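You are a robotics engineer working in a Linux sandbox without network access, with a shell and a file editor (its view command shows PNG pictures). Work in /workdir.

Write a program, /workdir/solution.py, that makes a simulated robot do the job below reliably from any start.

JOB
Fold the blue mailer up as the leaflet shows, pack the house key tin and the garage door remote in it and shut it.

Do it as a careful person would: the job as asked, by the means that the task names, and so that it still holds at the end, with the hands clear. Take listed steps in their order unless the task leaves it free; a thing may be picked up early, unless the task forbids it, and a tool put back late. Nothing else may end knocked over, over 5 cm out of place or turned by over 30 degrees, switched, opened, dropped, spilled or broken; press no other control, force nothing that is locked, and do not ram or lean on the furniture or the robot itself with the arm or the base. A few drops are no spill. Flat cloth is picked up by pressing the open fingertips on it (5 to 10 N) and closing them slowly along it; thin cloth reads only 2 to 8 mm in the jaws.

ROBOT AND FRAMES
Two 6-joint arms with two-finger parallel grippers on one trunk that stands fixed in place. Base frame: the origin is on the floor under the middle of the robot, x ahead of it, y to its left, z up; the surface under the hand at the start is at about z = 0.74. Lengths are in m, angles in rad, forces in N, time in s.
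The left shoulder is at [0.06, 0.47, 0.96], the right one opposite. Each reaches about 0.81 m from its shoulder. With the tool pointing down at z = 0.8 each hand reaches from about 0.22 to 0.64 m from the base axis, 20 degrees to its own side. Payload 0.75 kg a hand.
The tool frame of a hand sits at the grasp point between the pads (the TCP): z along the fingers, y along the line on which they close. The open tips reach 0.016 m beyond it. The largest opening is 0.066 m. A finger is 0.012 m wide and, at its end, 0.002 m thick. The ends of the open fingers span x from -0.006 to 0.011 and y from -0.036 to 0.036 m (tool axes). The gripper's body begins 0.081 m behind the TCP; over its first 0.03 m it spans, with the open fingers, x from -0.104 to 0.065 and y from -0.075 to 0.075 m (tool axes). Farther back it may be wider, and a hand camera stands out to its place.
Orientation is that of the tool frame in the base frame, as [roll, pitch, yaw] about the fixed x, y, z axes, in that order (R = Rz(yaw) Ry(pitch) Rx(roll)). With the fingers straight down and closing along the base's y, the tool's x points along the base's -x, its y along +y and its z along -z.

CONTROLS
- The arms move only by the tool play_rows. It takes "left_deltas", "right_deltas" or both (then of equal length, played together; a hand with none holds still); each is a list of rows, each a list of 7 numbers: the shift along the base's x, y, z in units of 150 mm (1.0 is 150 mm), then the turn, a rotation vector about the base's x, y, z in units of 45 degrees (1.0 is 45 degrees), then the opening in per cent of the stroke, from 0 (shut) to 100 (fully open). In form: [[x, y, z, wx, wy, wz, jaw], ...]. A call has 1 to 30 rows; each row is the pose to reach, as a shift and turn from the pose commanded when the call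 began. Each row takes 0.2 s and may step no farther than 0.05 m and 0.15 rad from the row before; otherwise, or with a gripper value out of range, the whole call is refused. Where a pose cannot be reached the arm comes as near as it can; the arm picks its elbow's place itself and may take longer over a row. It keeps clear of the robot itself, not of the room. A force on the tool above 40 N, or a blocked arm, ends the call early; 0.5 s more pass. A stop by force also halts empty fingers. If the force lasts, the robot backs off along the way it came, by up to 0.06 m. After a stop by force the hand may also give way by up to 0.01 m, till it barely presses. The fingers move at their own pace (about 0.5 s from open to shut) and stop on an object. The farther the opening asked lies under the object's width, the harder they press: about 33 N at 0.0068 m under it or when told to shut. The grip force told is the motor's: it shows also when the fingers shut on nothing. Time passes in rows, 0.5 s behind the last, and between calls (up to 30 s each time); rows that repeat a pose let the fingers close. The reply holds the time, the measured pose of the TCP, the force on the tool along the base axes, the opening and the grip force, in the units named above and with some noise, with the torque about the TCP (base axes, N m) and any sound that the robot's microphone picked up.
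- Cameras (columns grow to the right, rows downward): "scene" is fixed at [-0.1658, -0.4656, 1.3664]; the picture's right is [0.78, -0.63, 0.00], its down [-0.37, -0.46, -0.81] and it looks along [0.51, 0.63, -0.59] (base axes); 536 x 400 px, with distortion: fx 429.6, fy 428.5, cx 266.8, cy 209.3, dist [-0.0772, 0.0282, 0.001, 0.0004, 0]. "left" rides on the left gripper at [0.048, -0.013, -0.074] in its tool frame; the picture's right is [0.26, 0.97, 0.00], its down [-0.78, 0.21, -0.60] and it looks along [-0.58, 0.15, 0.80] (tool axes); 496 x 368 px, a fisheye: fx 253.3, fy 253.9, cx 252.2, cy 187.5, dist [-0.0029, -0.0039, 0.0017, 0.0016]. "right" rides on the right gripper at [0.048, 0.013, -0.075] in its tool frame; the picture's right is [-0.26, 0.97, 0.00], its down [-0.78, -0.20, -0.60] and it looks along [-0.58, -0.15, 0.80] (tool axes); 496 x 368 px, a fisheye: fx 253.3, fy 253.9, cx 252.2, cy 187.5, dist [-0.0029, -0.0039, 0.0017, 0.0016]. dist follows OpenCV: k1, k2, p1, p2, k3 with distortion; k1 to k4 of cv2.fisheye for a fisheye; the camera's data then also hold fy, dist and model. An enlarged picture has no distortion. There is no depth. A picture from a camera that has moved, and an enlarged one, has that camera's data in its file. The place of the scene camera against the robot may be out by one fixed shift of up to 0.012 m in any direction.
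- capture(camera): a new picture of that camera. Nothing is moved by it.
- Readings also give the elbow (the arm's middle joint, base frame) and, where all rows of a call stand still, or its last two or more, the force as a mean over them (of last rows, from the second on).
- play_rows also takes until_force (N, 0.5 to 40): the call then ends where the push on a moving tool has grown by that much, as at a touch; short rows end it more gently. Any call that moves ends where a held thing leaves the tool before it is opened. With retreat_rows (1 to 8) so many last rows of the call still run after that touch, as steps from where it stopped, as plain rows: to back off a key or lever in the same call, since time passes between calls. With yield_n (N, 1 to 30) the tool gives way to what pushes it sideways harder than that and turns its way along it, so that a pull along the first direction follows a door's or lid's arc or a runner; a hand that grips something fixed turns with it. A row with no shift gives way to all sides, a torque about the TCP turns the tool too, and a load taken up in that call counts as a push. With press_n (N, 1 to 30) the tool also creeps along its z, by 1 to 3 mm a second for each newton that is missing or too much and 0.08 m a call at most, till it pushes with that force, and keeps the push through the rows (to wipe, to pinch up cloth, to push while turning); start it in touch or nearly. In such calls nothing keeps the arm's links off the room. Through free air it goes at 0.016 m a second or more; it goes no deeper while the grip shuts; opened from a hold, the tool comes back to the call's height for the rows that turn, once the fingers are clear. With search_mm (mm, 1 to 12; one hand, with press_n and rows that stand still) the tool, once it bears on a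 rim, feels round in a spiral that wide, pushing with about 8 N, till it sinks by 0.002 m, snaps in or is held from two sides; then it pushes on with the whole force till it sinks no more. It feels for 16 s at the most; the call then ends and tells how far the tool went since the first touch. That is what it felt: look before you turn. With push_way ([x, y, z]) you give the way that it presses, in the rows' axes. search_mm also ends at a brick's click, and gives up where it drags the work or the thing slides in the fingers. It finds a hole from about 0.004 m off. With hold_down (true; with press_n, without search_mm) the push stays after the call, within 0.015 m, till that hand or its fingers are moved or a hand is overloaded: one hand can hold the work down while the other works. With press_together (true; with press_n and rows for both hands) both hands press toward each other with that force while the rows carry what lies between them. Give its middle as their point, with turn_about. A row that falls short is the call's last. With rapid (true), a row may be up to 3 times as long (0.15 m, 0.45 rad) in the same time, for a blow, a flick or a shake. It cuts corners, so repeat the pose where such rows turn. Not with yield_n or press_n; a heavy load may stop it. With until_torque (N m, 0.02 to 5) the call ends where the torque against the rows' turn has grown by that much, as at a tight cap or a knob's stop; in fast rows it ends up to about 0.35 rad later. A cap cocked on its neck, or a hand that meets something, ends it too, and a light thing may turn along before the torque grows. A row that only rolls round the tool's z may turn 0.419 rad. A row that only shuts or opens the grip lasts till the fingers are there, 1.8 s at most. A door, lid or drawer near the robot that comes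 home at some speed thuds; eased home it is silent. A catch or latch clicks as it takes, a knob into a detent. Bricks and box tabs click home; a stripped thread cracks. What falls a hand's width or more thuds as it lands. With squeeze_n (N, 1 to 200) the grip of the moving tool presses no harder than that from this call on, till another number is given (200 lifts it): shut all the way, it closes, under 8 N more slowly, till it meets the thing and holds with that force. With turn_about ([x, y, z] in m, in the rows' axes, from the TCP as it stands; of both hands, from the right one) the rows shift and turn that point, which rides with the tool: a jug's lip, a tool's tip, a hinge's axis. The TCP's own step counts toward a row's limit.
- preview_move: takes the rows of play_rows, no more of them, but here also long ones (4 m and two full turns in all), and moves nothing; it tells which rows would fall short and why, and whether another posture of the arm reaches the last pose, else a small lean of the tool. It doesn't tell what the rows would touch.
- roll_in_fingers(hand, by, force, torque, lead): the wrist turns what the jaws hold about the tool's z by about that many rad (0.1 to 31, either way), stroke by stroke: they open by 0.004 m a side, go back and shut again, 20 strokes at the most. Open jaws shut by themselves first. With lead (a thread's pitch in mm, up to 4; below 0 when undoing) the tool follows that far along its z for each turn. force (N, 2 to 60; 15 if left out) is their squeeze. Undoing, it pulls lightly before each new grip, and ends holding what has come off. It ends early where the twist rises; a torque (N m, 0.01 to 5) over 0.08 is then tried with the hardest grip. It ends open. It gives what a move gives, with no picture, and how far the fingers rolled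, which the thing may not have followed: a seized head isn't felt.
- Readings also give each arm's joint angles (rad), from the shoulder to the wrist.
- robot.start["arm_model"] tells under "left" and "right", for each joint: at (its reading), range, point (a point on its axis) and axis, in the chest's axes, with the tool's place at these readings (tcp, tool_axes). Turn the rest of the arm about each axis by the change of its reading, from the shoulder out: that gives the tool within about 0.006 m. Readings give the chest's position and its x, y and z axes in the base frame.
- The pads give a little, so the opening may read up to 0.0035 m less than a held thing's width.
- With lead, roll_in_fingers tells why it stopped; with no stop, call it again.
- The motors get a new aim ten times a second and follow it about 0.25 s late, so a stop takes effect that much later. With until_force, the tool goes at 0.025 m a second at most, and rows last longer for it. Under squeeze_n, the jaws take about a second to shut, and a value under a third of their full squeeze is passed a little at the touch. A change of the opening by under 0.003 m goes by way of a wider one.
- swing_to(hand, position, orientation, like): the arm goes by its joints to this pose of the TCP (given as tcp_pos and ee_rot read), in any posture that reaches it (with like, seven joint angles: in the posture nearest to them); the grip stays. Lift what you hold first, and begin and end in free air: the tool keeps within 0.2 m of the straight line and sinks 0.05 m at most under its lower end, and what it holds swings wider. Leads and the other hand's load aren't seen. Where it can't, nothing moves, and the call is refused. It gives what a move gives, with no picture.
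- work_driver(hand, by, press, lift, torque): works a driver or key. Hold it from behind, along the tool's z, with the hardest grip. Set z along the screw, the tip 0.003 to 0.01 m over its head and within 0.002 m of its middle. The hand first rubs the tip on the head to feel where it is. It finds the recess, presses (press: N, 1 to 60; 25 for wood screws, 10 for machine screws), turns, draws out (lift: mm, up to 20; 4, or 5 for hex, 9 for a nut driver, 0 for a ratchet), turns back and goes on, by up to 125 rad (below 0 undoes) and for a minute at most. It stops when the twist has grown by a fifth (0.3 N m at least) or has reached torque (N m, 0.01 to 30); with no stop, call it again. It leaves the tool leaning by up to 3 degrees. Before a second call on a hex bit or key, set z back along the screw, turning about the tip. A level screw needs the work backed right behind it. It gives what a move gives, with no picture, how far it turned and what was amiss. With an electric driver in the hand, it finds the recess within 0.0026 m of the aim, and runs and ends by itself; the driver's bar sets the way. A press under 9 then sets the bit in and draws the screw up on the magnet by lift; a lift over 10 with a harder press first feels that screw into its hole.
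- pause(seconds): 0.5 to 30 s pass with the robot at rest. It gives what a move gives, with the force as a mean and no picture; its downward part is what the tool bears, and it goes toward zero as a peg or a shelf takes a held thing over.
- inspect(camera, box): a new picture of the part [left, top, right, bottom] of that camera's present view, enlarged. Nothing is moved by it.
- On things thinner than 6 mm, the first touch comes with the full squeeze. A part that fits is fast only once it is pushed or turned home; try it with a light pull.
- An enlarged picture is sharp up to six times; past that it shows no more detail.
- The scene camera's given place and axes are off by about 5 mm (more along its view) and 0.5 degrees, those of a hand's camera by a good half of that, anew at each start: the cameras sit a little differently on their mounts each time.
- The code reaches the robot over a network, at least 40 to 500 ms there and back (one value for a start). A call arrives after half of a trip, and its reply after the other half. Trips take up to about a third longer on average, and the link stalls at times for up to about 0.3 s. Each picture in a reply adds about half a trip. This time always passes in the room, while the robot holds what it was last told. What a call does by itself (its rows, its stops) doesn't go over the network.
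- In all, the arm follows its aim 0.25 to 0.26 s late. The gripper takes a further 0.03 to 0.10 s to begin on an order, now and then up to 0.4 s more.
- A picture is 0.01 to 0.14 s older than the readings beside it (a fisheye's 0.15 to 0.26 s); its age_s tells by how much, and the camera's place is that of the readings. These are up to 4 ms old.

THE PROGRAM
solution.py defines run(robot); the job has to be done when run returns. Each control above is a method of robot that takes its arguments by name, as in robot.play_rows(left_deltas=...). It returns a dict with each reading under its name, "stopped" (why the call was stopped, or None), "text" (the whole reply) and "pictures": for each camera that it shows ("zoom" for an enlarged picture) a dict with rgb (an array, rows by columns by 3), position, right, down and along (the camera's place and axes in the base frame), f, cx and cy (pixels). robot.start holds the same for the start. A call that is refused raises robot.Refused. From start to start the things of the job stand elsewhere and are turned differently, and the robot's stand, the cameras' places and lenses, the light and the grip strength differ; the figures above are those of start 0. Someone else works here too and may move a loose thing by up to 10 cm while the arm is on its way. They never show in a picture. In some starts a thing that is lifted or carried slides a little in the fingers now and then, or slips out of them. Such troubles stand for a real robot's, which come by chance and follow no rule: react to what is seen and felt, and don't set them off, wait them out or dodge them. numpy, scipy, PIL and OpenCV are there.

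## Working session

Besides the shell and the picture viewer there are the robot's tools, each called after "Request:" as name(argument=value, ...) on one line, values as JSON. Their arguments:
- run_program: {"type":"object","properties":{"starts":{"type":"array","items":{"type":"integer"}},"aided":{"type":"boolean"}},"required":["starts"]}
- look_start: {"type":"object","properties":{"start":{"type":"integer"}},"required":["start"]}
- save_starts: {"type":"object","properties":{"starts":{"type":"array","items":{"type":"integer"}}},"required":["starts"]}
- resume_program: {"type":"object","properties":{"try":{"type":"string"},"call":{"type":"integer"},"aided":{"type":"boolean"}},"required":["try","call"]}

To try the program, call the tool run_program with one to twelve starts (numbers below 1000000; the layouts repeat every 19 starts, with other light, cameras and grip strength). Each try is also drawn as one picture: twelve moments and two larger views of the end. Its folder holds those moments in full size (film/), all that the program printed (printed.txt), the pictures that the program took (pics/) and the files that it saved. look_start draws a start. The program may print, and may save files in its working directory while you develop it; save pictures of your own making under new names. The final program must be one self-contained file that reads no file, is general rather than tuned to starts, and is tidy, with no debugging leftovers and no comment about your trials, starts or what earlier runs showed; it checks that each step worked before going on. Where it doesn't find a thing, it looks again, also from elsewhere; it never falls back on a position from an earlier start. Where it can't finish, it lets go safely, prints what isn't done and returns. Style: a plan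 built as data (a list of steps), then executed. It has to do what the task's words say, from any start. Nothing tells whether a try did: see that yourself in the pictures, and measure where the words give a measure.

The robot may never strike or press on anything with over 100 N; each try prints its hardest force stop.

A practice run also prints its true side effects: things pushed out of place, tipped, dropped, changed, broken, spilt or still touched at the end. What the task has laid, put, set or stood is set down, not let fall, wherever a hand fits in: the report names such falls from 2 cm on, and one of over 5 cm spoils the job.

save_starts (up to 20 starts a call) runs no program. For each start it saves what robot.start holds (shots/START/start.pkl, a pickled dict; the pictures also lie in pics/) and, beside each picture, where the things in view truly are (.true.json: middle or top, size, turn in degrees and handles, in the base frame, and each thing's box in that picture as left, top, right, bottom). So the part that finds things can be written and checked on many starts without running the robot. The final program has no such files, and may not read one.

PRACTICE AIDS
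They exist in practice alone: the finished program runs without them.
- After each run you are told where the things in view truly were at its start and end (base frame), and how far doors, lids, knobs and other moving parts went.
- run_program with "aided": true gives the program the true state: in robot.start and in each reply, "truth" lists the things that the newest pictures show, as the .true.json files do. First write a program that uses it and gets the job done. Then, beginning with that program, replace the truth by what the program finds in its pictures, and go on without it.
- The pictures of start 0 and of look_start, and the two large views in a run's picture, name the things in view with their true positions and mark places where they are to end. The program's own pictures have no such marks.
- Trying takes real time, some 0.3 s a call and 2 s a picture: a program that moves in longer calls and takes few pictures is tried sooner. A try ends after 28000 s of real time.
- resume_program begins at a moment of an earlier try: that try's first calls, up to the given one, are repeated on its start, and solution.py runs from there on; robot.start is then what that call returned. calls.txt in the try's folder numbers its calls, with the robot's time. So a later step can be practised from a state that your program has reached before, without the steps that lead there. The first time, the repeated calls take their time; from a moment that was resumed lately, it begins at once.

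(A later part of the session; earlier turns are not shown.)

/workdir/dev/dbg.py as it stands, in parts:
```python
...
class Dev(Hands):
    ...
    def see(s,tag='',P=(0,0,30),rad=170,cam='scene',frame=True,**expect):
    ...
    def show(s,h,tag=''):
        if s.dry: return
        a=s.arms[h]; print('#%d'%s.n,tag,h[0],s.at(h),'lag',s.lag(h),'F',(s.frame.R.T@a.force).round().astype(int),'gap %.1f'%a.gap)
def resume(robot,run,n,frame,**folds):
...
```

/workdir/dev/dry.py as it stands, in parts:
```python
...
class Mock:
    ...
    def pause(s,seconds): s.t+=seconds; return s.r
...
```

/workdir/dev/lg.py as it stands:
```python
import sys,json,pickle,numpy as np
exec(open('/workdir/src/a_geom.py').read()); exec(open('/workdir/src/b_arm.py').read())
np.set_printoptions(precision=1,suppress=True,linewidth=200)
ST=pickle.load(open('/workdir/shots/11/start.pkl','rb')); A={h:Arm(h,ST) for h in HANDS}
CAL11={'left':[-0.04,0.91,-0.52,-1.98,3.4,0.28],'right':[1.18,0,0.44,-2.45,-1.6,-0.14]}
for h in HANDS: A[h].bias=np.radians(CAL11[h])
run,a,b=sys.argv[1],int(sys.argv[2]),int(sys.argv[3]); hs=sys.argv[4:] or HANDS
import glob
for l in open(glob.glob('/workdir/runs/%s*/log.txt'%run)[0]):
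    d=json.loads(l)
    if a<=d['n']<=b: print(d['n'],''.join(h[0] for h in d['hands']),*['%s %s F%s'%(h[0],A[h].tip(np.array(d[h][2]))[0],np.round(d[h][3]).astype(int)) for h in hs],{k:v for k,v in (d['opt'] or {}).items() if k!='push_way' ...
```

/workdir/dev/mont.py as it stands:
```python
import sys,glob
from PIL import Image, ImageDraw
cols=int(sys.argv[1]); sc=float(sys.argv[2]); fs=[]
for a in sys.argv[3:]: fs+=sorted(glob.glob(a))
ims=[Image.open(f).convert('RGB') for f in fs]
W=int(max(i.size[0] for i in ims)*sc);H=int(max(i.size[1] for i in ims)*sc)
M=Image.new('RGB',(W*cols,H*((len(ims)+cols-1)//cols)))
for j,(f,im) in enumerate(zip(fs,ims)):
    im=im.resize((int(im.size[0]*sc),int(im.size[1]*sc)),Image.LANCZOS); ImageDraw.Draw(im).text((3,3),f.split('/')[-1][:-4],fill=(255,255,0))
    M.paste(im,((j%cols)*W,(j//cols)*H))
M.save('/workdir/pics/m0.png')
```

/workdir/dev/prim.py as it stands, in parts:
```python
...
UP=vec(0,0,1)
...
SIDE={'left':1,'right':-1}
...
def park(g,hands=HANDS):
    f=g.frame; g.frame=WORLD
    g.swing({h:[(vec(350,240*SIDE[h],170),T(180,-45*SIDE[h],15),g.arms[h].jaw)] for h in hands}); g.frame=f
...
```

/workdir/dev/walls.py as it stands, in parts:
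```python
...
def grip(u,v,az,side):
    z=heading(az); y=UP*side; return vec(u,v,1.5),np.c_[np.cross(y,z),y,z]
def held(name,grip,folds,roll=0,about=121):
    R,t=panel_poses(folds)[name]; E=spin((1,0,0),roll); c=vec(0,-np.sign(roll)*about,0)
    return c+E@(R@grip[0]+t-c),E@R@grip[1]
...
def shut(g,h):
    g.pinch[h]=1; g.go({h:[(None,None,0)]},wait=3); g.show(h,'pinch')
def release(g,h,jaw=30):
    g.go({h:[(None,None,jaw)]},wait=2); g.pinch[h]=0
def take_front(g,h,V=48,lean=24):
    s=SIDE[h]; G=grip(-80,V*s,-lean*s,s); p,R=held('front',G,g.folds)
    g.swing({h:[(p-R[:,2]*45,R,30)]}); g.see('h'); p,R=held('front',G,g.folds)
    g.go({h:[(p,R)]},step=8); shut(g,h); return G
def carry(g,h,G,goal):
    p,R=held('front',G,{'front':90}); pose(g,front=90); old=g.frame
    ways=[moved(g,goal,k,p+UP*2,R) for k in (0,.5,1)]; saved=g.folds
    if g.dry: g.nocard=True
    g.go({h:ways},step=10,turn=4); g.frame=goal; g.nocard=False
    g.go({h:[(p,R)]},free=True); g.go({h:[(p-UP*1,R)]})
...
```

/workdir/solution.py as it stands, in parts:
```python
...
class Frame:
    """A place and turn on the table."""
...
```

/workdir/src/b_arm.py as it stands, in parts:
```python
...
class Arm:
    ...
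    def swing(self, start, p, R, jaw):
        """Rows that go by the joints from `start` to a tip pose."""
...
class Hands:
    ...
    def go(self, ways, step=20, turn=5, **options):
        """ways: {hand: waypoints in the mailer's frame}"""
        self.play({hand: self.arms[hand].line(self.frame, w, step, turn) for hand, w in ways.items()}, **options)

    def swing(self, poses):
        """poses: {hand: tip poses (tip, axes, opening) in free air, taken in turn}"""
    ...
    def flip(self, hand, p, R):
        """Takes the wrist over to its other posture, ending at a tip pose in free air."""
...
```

Request:
resume_program(try="runs/061_start11", call=186, aided=true)

```text
start 11: the program ran to its end; ended at 512 s after 98 calls; force stops 0; side effects: none; picture: runs/062_start11/film.png
truly, at the start (base frame, m): blue mailer middle [0.37, 0.053, 0.741], turned -97.0 degrees; house key tin middle [0.443, 0.358, 0.748], turned 157.0 degrees; blue mailer inside top [0.373, 0.052, 0.743], turned -97.0 degrees; garage door remote middle [0.381, -0.262, 0.748], turned -5.0 degrees; blue mailer right wall top middle [0.353, -0.091, 0.741], turned to -0.0 degrees (shut 90.0, open 0.0); blue mailer right outer wall middle [0.356, -0.059, 0.741], turned to -0.0 degrees (shut 90.0, open 0.0); blue mailer right inner wall middle [0.349, -0.122, 0.741], turned to -0.0 degrees (shut 90.0, open 0.0); blue mailer right front ear middle [0.284, -0.038, 0.741], turned to -0.0 degrees (shut 90.0, open 0.0); blue mailer right back ear middle [0.431, -0.055, 0.741], turned to 0.0 degrees (shut 90.0, open 0.0); blue mailer front wall middle [0.295, 0.062, 0.741], turned to 0.0 degrees (shut 90.0, open 0.0); blue mailer back wall middle [0.445, 0.044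, 0.741], turned to -0.0 degrees (shut 90.0, open 0.0); blue mailer right lid wing middle [0.507, -0.057, 0.741], turned to 0.0 degrees (shut 90.0, open 0.0); blue mailer lid middle [0.518, 0.035, 0.741], turned to -0.0 degrees (shut 90.0, open 0.0); blue mailer left front ear middle [0.308, 0.161, 0.741], turned to -0.0 degrees (shut 90.0, open 0.0); blue mailer left outer wall middle [0.383, 0.164, 0.741], turned to -0.0 degrees (shut 90.0, open 0.0); blue mailer left wall top middle [0.387, 0.197, 0.741], turned to -0.0 degrees (shut 90.0, open 0.0)
truly, at the end (base frame, m): blue mailer middle [0.352, 0.011, 0.741], turned -87.0 degrees; house key tin middle [0.353, -0.028, 0.751], turned 5.0 degrees; blue mailer inside top [0.356, 0.012, 0.743], turned -87.0 degrees; garage door remote middle [0.357, 0.04, 0.751], turned -176.0 degrees; blue mailer left lid wing middle [0.371, 0.08, 0.819], turned to 103.3 degrees (shut 90.0, open 0.0); blue mailer left wall top middle [0.348, 0.092, 0.799], turned to 91.6 degrees (shut 90.0, open 0.0); blue mailer left outer wall middle [0.347, 0.095, 0.771], turned to 89.5 degrees (shut 90.0, open 0.0); blue mailer left back ear middle [0.385, 0.093, 0.774], turned to 89.2 degrees (shut 90.0, open 0.0); blue mailer left inner wall middle [0.348, 0.088, 0.771], turned to 87.7 degrees (shut 90.0, open 0.0); blue mailer left front ear middle [0.321, 0.09, 0.769], turned to 89.3 degrees (shut 90.0, open 0.0); blue mailer lid middle [0.391, 0.013, 0.831], turned to 57.9 degrees (shut 90.0, open 0.0); blue mailer tuck flap middle [0.339, 0.011, 0.874], turned to 35.9 degrees (shut 90.0, open 0.0); blue mailer back wall middle [0.408, 0.014, 0.769], turned to 70.0 degrees (shut 90.0, open 0.0); blue mailer front wall middle [0.305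, 0.009, 0.77], turned to 89.1 degrees (shut 90.0, open 0.0); blue mailer right lid wing middle [0.378, -0.054, 0.819], turned to 103.4 degrees (shut 90.0, open 0.0); blue mailer right wall top middle [0.356, -0.069, 0.799], turned to 92.3 degrees (shut 90.0, open 0.0)
truly, parts that move: blue mailer right wall top turns from 90 (shut) to 0 (open) degrees: -0 at the start, -0 to 96.4 on the way, 92.3 at the end; blue mailer right outer wall turns from 90 (shut) to 0 (open) degrees: -0 at the start, -0 to 90.6 on the way, 89.5 at the end; blue mailer right inner wall turns from 90 (shut) to 0 (open) degrees: -0 at the start, -0 to 119.5 on the way, 87 at the end; blue mailer right front ear turns from 90 (shut) to 0 (open) degrees: -0 at the start, -0 to 90.4 on the way, 89.4 at the end; blue mailer right back ear turns from 90 (shut) to 0 (open) degrees: 0 at the start, 0 to 90.4 on the way, 89.2 at the end; blue mailer front wall turns from 90 (shut) to 0 (open) degrees: 0 at the start, 0 to 90.3 on the way, 89.1 at the end; blue mailer back wall turns from 90 (shut) to 0 (open) degrees: -0 at the start, -0 to 70 on the way, 70 at the end; blue mailer right lid wing turns from 90 (shut) to 0 (open) degrees: 0 at the start, 0 to 172 on the way, 103.4 at the end
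#187 01s LI=85 LT=94 RI=86 RT=93 @375,8,-9
#191 grip l [446.1 357.6   4.8] lag [ 3.1 -0.4 -0.2] F [-1  1  5] gap 49.4
#196 down l [  2.  -31.5  17.9] lag [-2.  -1.5  3.4] F [-4  6  3] gap 49.4
#197 02in  @388,-1,0
#202 03in  @388,-2,0
house key tin [  1. -27.  11.] -9 0
garage door remote [  -7. -260.    8.] -5 0
#206 grip r [ 384.1 -260.1    5. ] lag [ 3.1  1.9 -0. ] F [-1  0  3] gap 43.2
#211 down r [ 3.3 33.7 15.3] lag [-0.7  0.7  1.6] F [ 0 -1  0] gap 43.2
#212 04in  @388,-2,0
#217 05in  @388,-2,0
house key tin [  1. -36.  11.] -8 0
garage door remote [ 5. 31. 11.] -180 0
#221 wing l [116.2  97.9  81.1] lag [-0.2 -0.4 -0.2] F [-3  1  2] gap 1.7
#222 06w LW=18 lid=-47 @388,0,0 tilt 2
#224 07up back=68 LW=16 lid=12 @372,-1,2 tilt 1
#228 pinch r [ 75.3 -99.7 110.1] lag [-2.8  2.3 -1.8] F [ 1 -1  2] gap 2.0
#230 08w120 lid=14 RW=120 @371,-4,2
#230  r [ 54.1 -60.  116.3] lag [ 1.1 -3.  -0. ] F [-3 -8  1] gap 2.1
#234 09w60 LW=15 RW=59 @372,-6,4
#238 10w150 RW=143 @374,-7,5
#239 sandwich r [ 73.  -48.5 108.4] lag [-2.5 -2.5 -1.8] F [-4 -2  2] gap 4.8
#240 11w175 LW=16 RW=172 @371,-5,3
#243 12l LW=6 @371,-5,3
#247 pinch l [ 71.4 103.9 103.8] lag [-3.2  2.  -8.6] F [0 1 4] gap 1.6
#249 13w120 LW=122 @374,0,1 tilt 1
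#249  l [ 51.2  62.  109.5] lag [-0.8  5.  -6.6] F [-4  7  1] gap 1.7
#253 14w60 LW=62 @373,-1,1
#259 15w150 LW=163 @374,-1,1
#260 sandwich l [ 72.7  43.  107.6] lag [-3.  -3.  -2.6] F [-1 -1  4] gap 5.9
#261 16w175 LW=172 @375,-1,0 tilt 1
#263 17r lid=12 RW=104 @376,-1,0
#265 18l138 lid=67 @364,2,0 tilt 2
#265  l [15.3 44.4 93.3] lag [-1.9  1.4 -2.2] F [2 0 2] gap 5.9
#269 19f120 flap=75 lid=69 @368,7,1
#269  r [-32.8  14.3  95.3] lag [-6.   2.3 -1.4] F [-6 -6  2] gap 0.2
#271 20l156 flap=82 LI=87 LT=93 lid=79 @364,9,2 tilt 4
#271  l [ 1.4 50.2 85.6] lag [5.3 4.2 4.9] F [ 2  3 10] gap 5.9
#273 21tucked flap=44 @363,8,2 tilt 4
#277 22out LW=103 lid=85 @353,15,2
#279 23shut flap=39 lid=98 RW=106 @354,16,2
#280  r [-27.1  -6.1  74.8] lag [0. 0. 0.] F [-1 -2 11] gap 0.2
#281 24press flap=35 lid=99 RW=111 @354,16,2
#284 25end lid=58 RW=103 @352,11,3
```

```bash
cd /workdir; R=runs/062_start11; python3 dev/mont.py 4 0.6 $R/02in.png $R/03in.png $R/05in.png $R/07up.png $R/11w175.png $R/17r.png $R/19f120.png $R/25end.png
```

```text
(no output)
```

View /workdir/pics/m0.png

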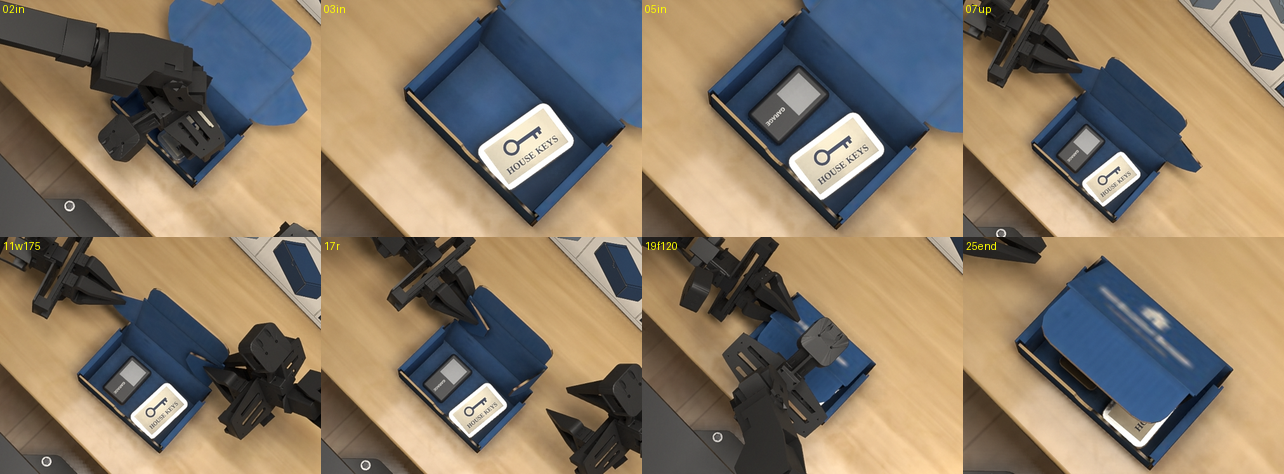

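```bash
cd /workdir; python3 dev/lg.py 062 191 201 left; sed -n 1,12p runs/062_start11/calls.txt | cut -c1-150; ls runs/062_start11/film; python3 dev/mont.py 3 0.7 "runs/062_start11/film/*0[0-2]*"
```

```text
191 l l [446.1 357.6   4.8] F[-1  1  5] 
192 l l [447.5 361.7 138.5] F[ 0  1 -4] 
193 l l [399.7  25.4 126.5] F[-5  5 -1] 
194 l l [373.6 -11.9 124.1] F[-5  4 -1] 
195 l l [377.8  -8.8  69.7] F[ 0 -2  0] 
196 l l [372.  -23.5  17.9] F[-4  6  3] 
198 l l [370.9 -23.9  14.6] F[-3  4  0] 
199 l l [378.3  -8.2 114.4] F[ 1  0 -2] 
200 l l [375.5 182.3 181.7] F[ 4 -4 -1] 
201 l l [350.  239.4 184.3] F[ 3 -3  0] 
1 2.1 s play_rows
2 3.9 s play_rows
3 5.2 s play_rows
4 7.5 s play_rows
5 10.9 s play_rows
6 12.4 s play_rows
7 12.7 s inspect
8 14.7 s play_rows
9 16.7 s play_rows
10 19.0 s play_rows
11 22.4 s play_rows
12 23.9 s play_rows
00_201s.png
01_223s.png
02_237s.png
03_264s.png
04_294s.png
05_309s.png
06_346s.png
07_365s.png
08_407s.png
09_454s.png
10_479s.png
11_512s.png
```

```bash
cd /workdir
cat > dev/t.py <<'E'
DONE={s+' '+p:90 for s in SIDE for p in ('front ear','back ear','outer','top','inner')}
def run(robot):
    g=resume(robot,61,186,(375,8,-9),front=90,back=66,lid=-46,**DONE); g.see('s',rad=140)
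    if g.dry: park(g)
    G=take_front(g,'right',45,15); carry(g,'right',G,Frame(348,-10,38)); g.see('m'); o='left'
    L=lambda b,l:held('lid',grip(176,50,-135,-1),{'back':b,'lid':l-b})
    for hold_s in (0,30):
        b=g.folds['back']; l=b+g.folds['lid']; p,R=L(b,l)
        if not hold_s: g.swing({o:[(p-R[:,2]*60+UP*10,R,40)]}); g.go({o:[(p-R[:,2]*40,)]},free=True)
        g.go({o:[(p,R)]},step=8); shut(g,o)
        for bb in ((80,95,110) if not hold_s else (110,)):
            g.go({o:[L(bb,28)]},step=4); g.see('b%d'%bb,(60,0,50),120,frame=False); g.show(o); g.show('right')
        if hold_s: g.pause(hold_s)
        g.go({o:[L(88,32)]},step=6); release(g,o,40); p,R=L(80,30); g.go({o:[(p-R[:,2]*35,R)]},free=True); g.see('rest',(60,0,50),120)
E
./mk dev/prim.py dev/walls.py dev/lid.py dev/t.py; python3 dev/dry.py 2>&1| cut -c1-200
```

```text
#16 release:522 (3 rows)  l.finger/lid=3@1 l.finger/flap=3@1 l.finger/LW=3@1
#17 run:679 (3 rows)  l.finger/lid=3@1 l.finger/flap=3@1 l.finger/LW=3@1
#23 release:522 (3 rows)  l.finger/lid=3@1 l.finger/flap=3@1 l.finger/LW=3@1
#24 run:679 (3 rows)  l.finger/lid=3@1 l.finger/flap=3@1 l.finger/LW=3@1
time 70 s, 24 calls
```

Request:
resume_program(try="runs/061_start11", call=186, aided=true)

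```text
start 11: the program ran to its end; ended at 398 s after 32 calls; force stops 0; side effects: keybox front is still touched; picture: runs/063_start11/film.png
truly, at the start (base frame, m): blue mailer middle [0.37, 0.053, 0.741], turned -97.0 degrees; house key tin middle [0.443, 0.358, 0.748], turned 157.0 degrees; blue mailer inside top [0.373, 0.052, 0.743], turned -97.0 degrees; garage door remote middle [0.381, -0.262, 0.748], turned -5.0 degrees; blue mailer right wall top middle [0.353, -0.091, 0.741], turned to -0.0 degrees (shut 90.0, open 0.0); blue mailer right outer wall middle [0.356, -0.059, 0.741], turned to -0.0 degrees (shut 90.0, open 0.0); blue mailer right inner wall middle [0.349, -0.122, 0.741], turned to -0.0 degrees (shut 90.0, open 0.0); blue mailer right front ear middle [0.284, -0.038, 0.741], turned to -0.0 degrees (shut 90.0, open 0.0); blue mailer right back ear middle [0.431, -0.055, 0.741], turned to 0.0 degrees (shut 90.0, open 0.0); blue mailer front wall middle [0.295, 0.062, 0.741], turned to 0.0 degrees (shut 90.0, open 0.0); blue mailer back wall middle [0.445, 0.044, 0.741], turned to -0.0 degrees (shut 90.0, open 0.0); blue mailer right lid wing middle [0.507, -0.057, 0.741], turned to 0.0 degrees (shut 90.0, open 0.0); blue mailer lid middle [0.518, 0.035, 0.741], turned to -0.0 degrees (shut 90.0, open 0.0); blue mailer left front ear middle [0.308, 0.161, 0.741], turned to -0.0 degrees (shut 90.0, open 0.0); blue mailer left outer wall middle [0.383, 0.164, 0.741], turned to -0.0 degrees (shut 90.0, open 0.0); blue mailer left wall top middle [0.387, 0.197, 0.741], turned to -0.0 degrees (shut 90.0, open 0.0)
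truly, at the end (base frame, m): blue mailer middle [0.347, -0.01, 0.743], turned -52.0 degrees; house key tin middle [0.443, 0.358, 0.748], turned 157.0 degrees; blue mailer inside top [0.35, -0.008, 0.745], turned -52.0 degrees; garage door remote middle [0.381, -0.262, 0.748], turned -5.0 degrees; blue mailer front wall middle [0.31, -0.039, 0.771], turned to 91.3 degrees (shut 90.0, open 0.0); blue mailer right inner wall middle [0.394, -0.071, 0.774], turned to 99.0 degrees (shut 90.0, open 0.0); blue mailer right wall top middle [0.396, -0.074, 0.802], turned to 80.2 degrees (shut 90.0, open 0.0); blue mailer right outer wall middle [0.398, -0.076, 0.772], turned to 89.5 degrees (shut 90.0, open 0.0); blue mailer left lid wing middle [0.368, 0.124, 0.825], turned to 0.9 degrees (shut 90.0, open 0.0); blue mailer tuck flap middle [0.472, 0.088, 0.862], turned to -0.0 degrees (shut 90.0, open 0.0); blue mailer right back ear middle [0.423, -0.052, 0.776], turned to 89.7 degrees (shut 90.0, open 0.0); blue mailer lid middle [0.425, 0.051, 0.825], turned to -42.8 degrees (shut 90.0, open 0.0); blue mailer back wall middle [0.39, 0.023, 0.773], turned to 73.5 degrees (shut 90.0, open 0.0); blue mailer left inner wall middle [0.299, 0.049, 0.774], turned to 99.0 degrees (shut 90.0, open 0.0); blue mailer left wall top middle [0.296, 0.052, 0.802], turned to 80.2 degrees (shut 90.0, open 0.0); blue mailer left outer wall middle [0.295, 0.055, 0.773], turned to 89.6 degrees (shut 90.0, open 0.0)
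truly, parts that move: blue mailer right wall top turns from 90 (shut) to 0 (open) degrees: -0 at the start, -0 to 93.4 on the way, 80.2 at the end; blue mailer right outer wall turns from 90 (shut) to 0 (open) degrees: -0 at the start, -0 to 89.5 on the way, 89.5 at the end; blue mailer right inner wall turns from 90 (shut) to 0 (open) degrees: -0 at the start, -0 to 99 on the way, 99 at the end; blue mailer right front ear turns from 90 (shut) to 0 (open) degrees: -0 at the start, -0 to 89.4 on the way, 89.4 at the end; blue mailer right back ear turns from 90 (shut) to 0 (open) degrees: 0 at the start, 0 to 89.7 on the way, 89.7 at the end; blue mailer front wall turns from 90 (shut) to 0 (open) degrees: 0 at the start, 0 to 91.3 on the way, 91.3 at the end; blue mailer back wall turns from 90 (shut) to 0 (open) degrees: -0 at the start, -0 to 74.1 on the way, 73.5 at the end; blue mailer right lid wing turns from 90 (shut) to 0 (open) degrees: 0 at the start, 0 to 1 on the way, 1 at the end
#187 01s LI=85 LT=94 RI=86 RT=93 @375,8,-9
#189 02h  @375,8,-9
#191 pinch r [-45.1 -45.7  33.9] lag [ 1.9 -0.7 -1.1] F [-2 -5  1] gap 1.9
#195 03m  @351,-9,38
#199 pinch l [136.9  49.3  77. ] lag [-0.6 -0.7 -1.4] F [-1  4  2] gap 1.8
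#201 04b80 back=69 lid=-41 @350,-9,38 tilt 1
#201  l [128.4  50.4  89.5] lag [ 8.6  0.4 -2.6] F [ 7 -2 -2] gap 1.8
#201  r [-47.6 -44.9  33.6] lag [ 1.9 -1.  -0.4] F [-1 -3  6] gap 1.9
#203 05b95 back=70 front=91 LI=87 RI=87 RT=92 @349,-10,39 tilt 1
#203  l [123.4  51.   93.5] lag [18.8  1.   0.7] F [13  4  1] gap 1.9
#203  r [-48.5 -45.3  33.5] lag [ 1.  -1.4 -0.5] F [-3 -4  8] gap 1.9
#205 06b110 back=72 LI=89 RI=89 RT=90 @348,-11,39 tilt 1
#205  l [119.4  49.8  94. ] lag [29.5 -0.2  4.4] F [18  8  4] gap 1.9
#205  r [-49.6 -46.4  33.4] lag [-0.1 -2.4 -0.6] F [-7 -7 10] gap 2.0
#209 07rest LI=90 LT=89 RI=90 RT=89 @349,-10,38 tilt 1
#211 pinch l [127.5  47.1  92.4] lag [ 0.6 -2.9  0.7] F [-1  4  4] gap 1.7
#213 08b110  @347,-11,39 tilt 1
#213  l [121.   48.9  96.1] lag [31.1 -1.1  6.5] F [17  7  2] gap 2.0
#213  r [-48.2 -46.   33.4] lag [-0.9 -1.7 -0.6] F [-6 -4 10] gap 2.0
#218 09rest back=74 LI=99 LT=80 RI=99 RT=80 @347,-10,38 tilt 2
```

```bash
cd /workdir
grep -E "^(238|239|261|262|259|260|274|275|276|277) " runs/062_start11/calls.txt; grep -vE "pinch" runs/056_start11/printed.txt | sed -n 1,40p | cut -c1-150
```

```text
238 430.5 s inspect
239 432.1 s play_rows
259 469.7 s inspect
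260 471.3 s play_rows
261 471.5 s inspect
262 474.5 s play_rows
274 497.7 s play_rows
275 499.0 s play_rows
276 501.9 s play_rows
277 502.1 s inspect
#7 01drag  @389,10,1
10 3 F-13|1 F-20; 14 11 F-5|11 F-5; 18 15 F-15|14 F-12; 21 20 F-5|17 F-8; 24 22 F-14|21 F-11; #17 02r LFE=-2 LI=1 RFE=-37 RO=-1 @392,6,0 tilt 5
#23 03u  @393,6,0 tilt 5
#28 04h back=4 front=4 LBE=1 RFE=-9 RO=0 @396,2,0 tilt 4
#33 05f back=0 front=157 LFE=-64 RFE=-66 @404,1,2
#35 06r front=81 LFE=-31 RFE=-36 @404,1,2
#42 07h  @392,8,2
#49 08t front=93 RBE=1 RI=5 RO=10 RT=6 @352,-13,38 tilt 22
#53 09u RW=1 @351,-14,38 tilt 22
#56 10b90 back=59 front=99 lid=-3 RI=1 RO=1 RT=1 @344,-9,39 tilt 2
#56  l [107.3  49.9 118.5] lag [16.7 -0.1  2.7] F [9 1 0] gap 2.5
#59 11b150 back=142 front=97 LBE=-9 lid=-91 RBE=-9 RO=0 @345,-9,39
#59  l [40.4 45.9 94.6] lag [ 7.  -4.1 16.5] F [ 6 13 20] gap 2.4
#61 12b150 back=146 LBE=-19 lid=-96 RBE=-19 @345,-9,39
#61  l [38.9 45.7 91. ] lag [ 8.2 -4.3 18.4] F [ 5 11 20] gap 2.5
#65 13e back=75 front=94 LBE=-8 lid=-42 RBE=-8 @348,-4,38
#70 14m back=73 front=90 lid=-43 @376,17,-10 tilt 1
#75 15e back=69 LBE=142 @378,14,-11 tilt 1
#75  l [32.7 60.5 22. ] lag [-0.7  3.6 -1.4] F [-2  2  1] gap 0.1
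#77 16e back=68 LBE=72 @377,14,-11
#82 17e LFE=138 @377,13,-10
#82  l [-30.   57.5  14.7] lag [-2.4  0.6 -3.9] F [-4  3  2] gap 0.1
#84 18e LFE=71 @377,13,-10
#93 19h front=88 @376,-8,10
#99 20m front=90 @380,-9,11
#104 21e back=65 RBE=141 @382,-9,11
#104  r [ 36.7 -57.6  27.4] lag [ 1.3 -0.7  2.9] F [-2 -3  1] gap 0.0
#106 22e RBE=73 @382,-9,11
#111 23e RFE=147 @382,-9,11
#111  r [-28.4 -57.5  14.7] lag [-0.9 -0.6 -3.7] F [-3 -3  2] gap 0.0
#113 24e RFE=76 @382,-9,11
#116 25r LO=6 LT=2 @388,-2,12 tilt 11
#119 26u  @388,-2,12 tilt 11
#121 27u LO=1 LT=1 RI=10 RO=21 RT=11 @391,-6,12 tilt 1
#123 28s128 RBE=87 RFE=89 RI=5 RO=86 RT=5 @391,-6,12 tilt 1
#123  r [ 14.9 -93.5  86.4] lag [ 0.9 -3.3 -1. ] F [-3 -3  1] gap 14.6
#125 29s180 RBE=89 RI=10 RO=90 RT=76 @390,-6,12
#125  r [ 14.9 -72.   59.5] lag [ 0.9 -4.9 -2.6] F [-3 -3  2] gap 46.3
#127 30s240 RI=48 RO=89 RT=98 @390,-7,12
#127  r [ 12.5 -73.9  34.1] lag [-1.5 -1.3  0.3] F [-4 -2  4] gap 30.5
```

```bash
cd /workdir && wc -l src/*.py dev/*.py
```

```text
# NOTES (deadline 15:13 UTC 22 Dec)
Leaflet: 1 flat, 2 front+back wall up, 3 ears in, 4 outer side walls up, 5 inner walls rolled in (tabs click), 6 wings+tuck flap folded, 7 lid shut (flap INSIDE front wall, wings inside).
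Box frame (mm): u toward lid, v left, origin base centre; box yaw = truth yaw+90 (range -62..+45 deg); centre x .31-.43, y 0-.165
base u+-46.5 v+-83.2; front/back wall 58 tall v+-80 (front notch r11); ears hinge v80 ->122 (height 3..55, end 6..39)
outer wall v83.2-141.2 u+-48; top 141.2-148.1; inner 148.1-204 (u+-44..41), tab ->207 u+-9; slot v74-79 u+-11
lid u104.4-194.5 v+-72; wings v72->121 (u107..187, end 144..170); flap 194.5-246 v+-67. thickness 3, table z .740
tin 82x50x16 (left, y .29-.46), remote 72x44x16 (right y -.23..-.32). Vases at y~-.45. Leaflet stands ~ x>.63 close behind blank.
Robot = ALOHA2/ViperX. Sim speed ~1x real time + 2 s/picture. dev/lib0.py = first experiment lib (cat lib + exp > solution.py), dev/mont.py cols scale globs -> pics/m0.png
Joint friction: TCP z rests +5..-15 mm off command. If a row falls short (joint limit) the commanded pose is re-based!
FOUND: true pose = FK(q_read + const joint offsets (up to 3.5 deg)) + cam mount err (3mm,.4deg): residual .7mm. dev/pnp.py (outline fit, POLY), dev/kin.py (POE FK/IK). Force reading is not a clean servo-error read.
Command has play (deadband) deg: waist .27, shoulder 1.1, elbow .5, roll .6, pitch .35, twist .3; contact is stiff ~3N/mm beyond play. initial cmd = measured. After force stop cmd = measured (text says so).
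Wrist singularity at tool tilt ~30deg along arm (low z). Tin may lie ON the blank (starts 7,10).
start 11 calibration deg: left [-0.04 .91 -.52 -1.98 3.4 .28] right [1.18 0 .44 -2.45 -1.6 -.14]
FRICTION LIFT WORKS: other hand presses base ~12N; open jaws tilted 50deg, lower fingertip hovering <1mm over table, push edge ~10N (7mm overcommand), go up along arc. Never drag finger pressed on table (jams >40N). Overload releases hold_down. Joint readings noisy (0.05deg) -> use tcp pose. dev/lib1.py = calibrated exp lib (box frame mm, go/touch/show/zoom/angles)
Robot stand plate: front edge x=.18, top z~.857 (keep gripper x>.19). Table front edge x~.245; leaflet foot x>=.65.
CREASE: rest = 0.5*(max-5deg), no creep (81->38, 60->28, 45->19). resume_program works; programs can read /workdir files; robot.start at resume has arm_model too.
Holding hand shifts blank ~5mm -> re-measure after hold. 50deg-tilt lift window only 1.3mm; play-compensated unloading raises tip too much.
Hinge limit ~140deg. rest 72 after brief 139, 77/80/82 after repeated pressing at limit; 15s hold at 66-75deg adds 3deg. Reverse bending also sets (0.5*(d-5)). Base must be held near the hinge or finger friction lifts it. Replays of long contact sequences diverge (resume inexact).
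   143 src/a_geom.py
   198 src/b_arm.py
    62 dev/dbg.py
    86 dev/dry.py
    21 dev/dry1.py
    14 dev/e1.py
    19 dev/e2.py
    21 dev/e3.py
    18 dev/e4.py
    21 dev/e5.py
    27 dev/e6.py
    20 dev/e7.py
    23 dev/e8.py
    12 dev/e9.py
    28 dev/fitplay.py
    50 dev/kin.py
    11 dev/lg.py
    69 dev/lib0.py
   121 dev/lib1.py
    62 dev/lid.py
    11 dev/mont.py
    24 dev/ortho.py
    47 dev/p1.py
    40 dev/p2.py
    47 dev/p3.py
    12 dev/p4.py
    52 dev/pnp.py
    65 dev/pose.py
    66 dev/prim.py
    50 dev/q1.py
    37 dev/q2.py
    38 dev/q3.py
    14 dev/t.py
   134 dev/walls.py
    50 dev/walls_old.py
     1 dev/x.py
  1714 total
```

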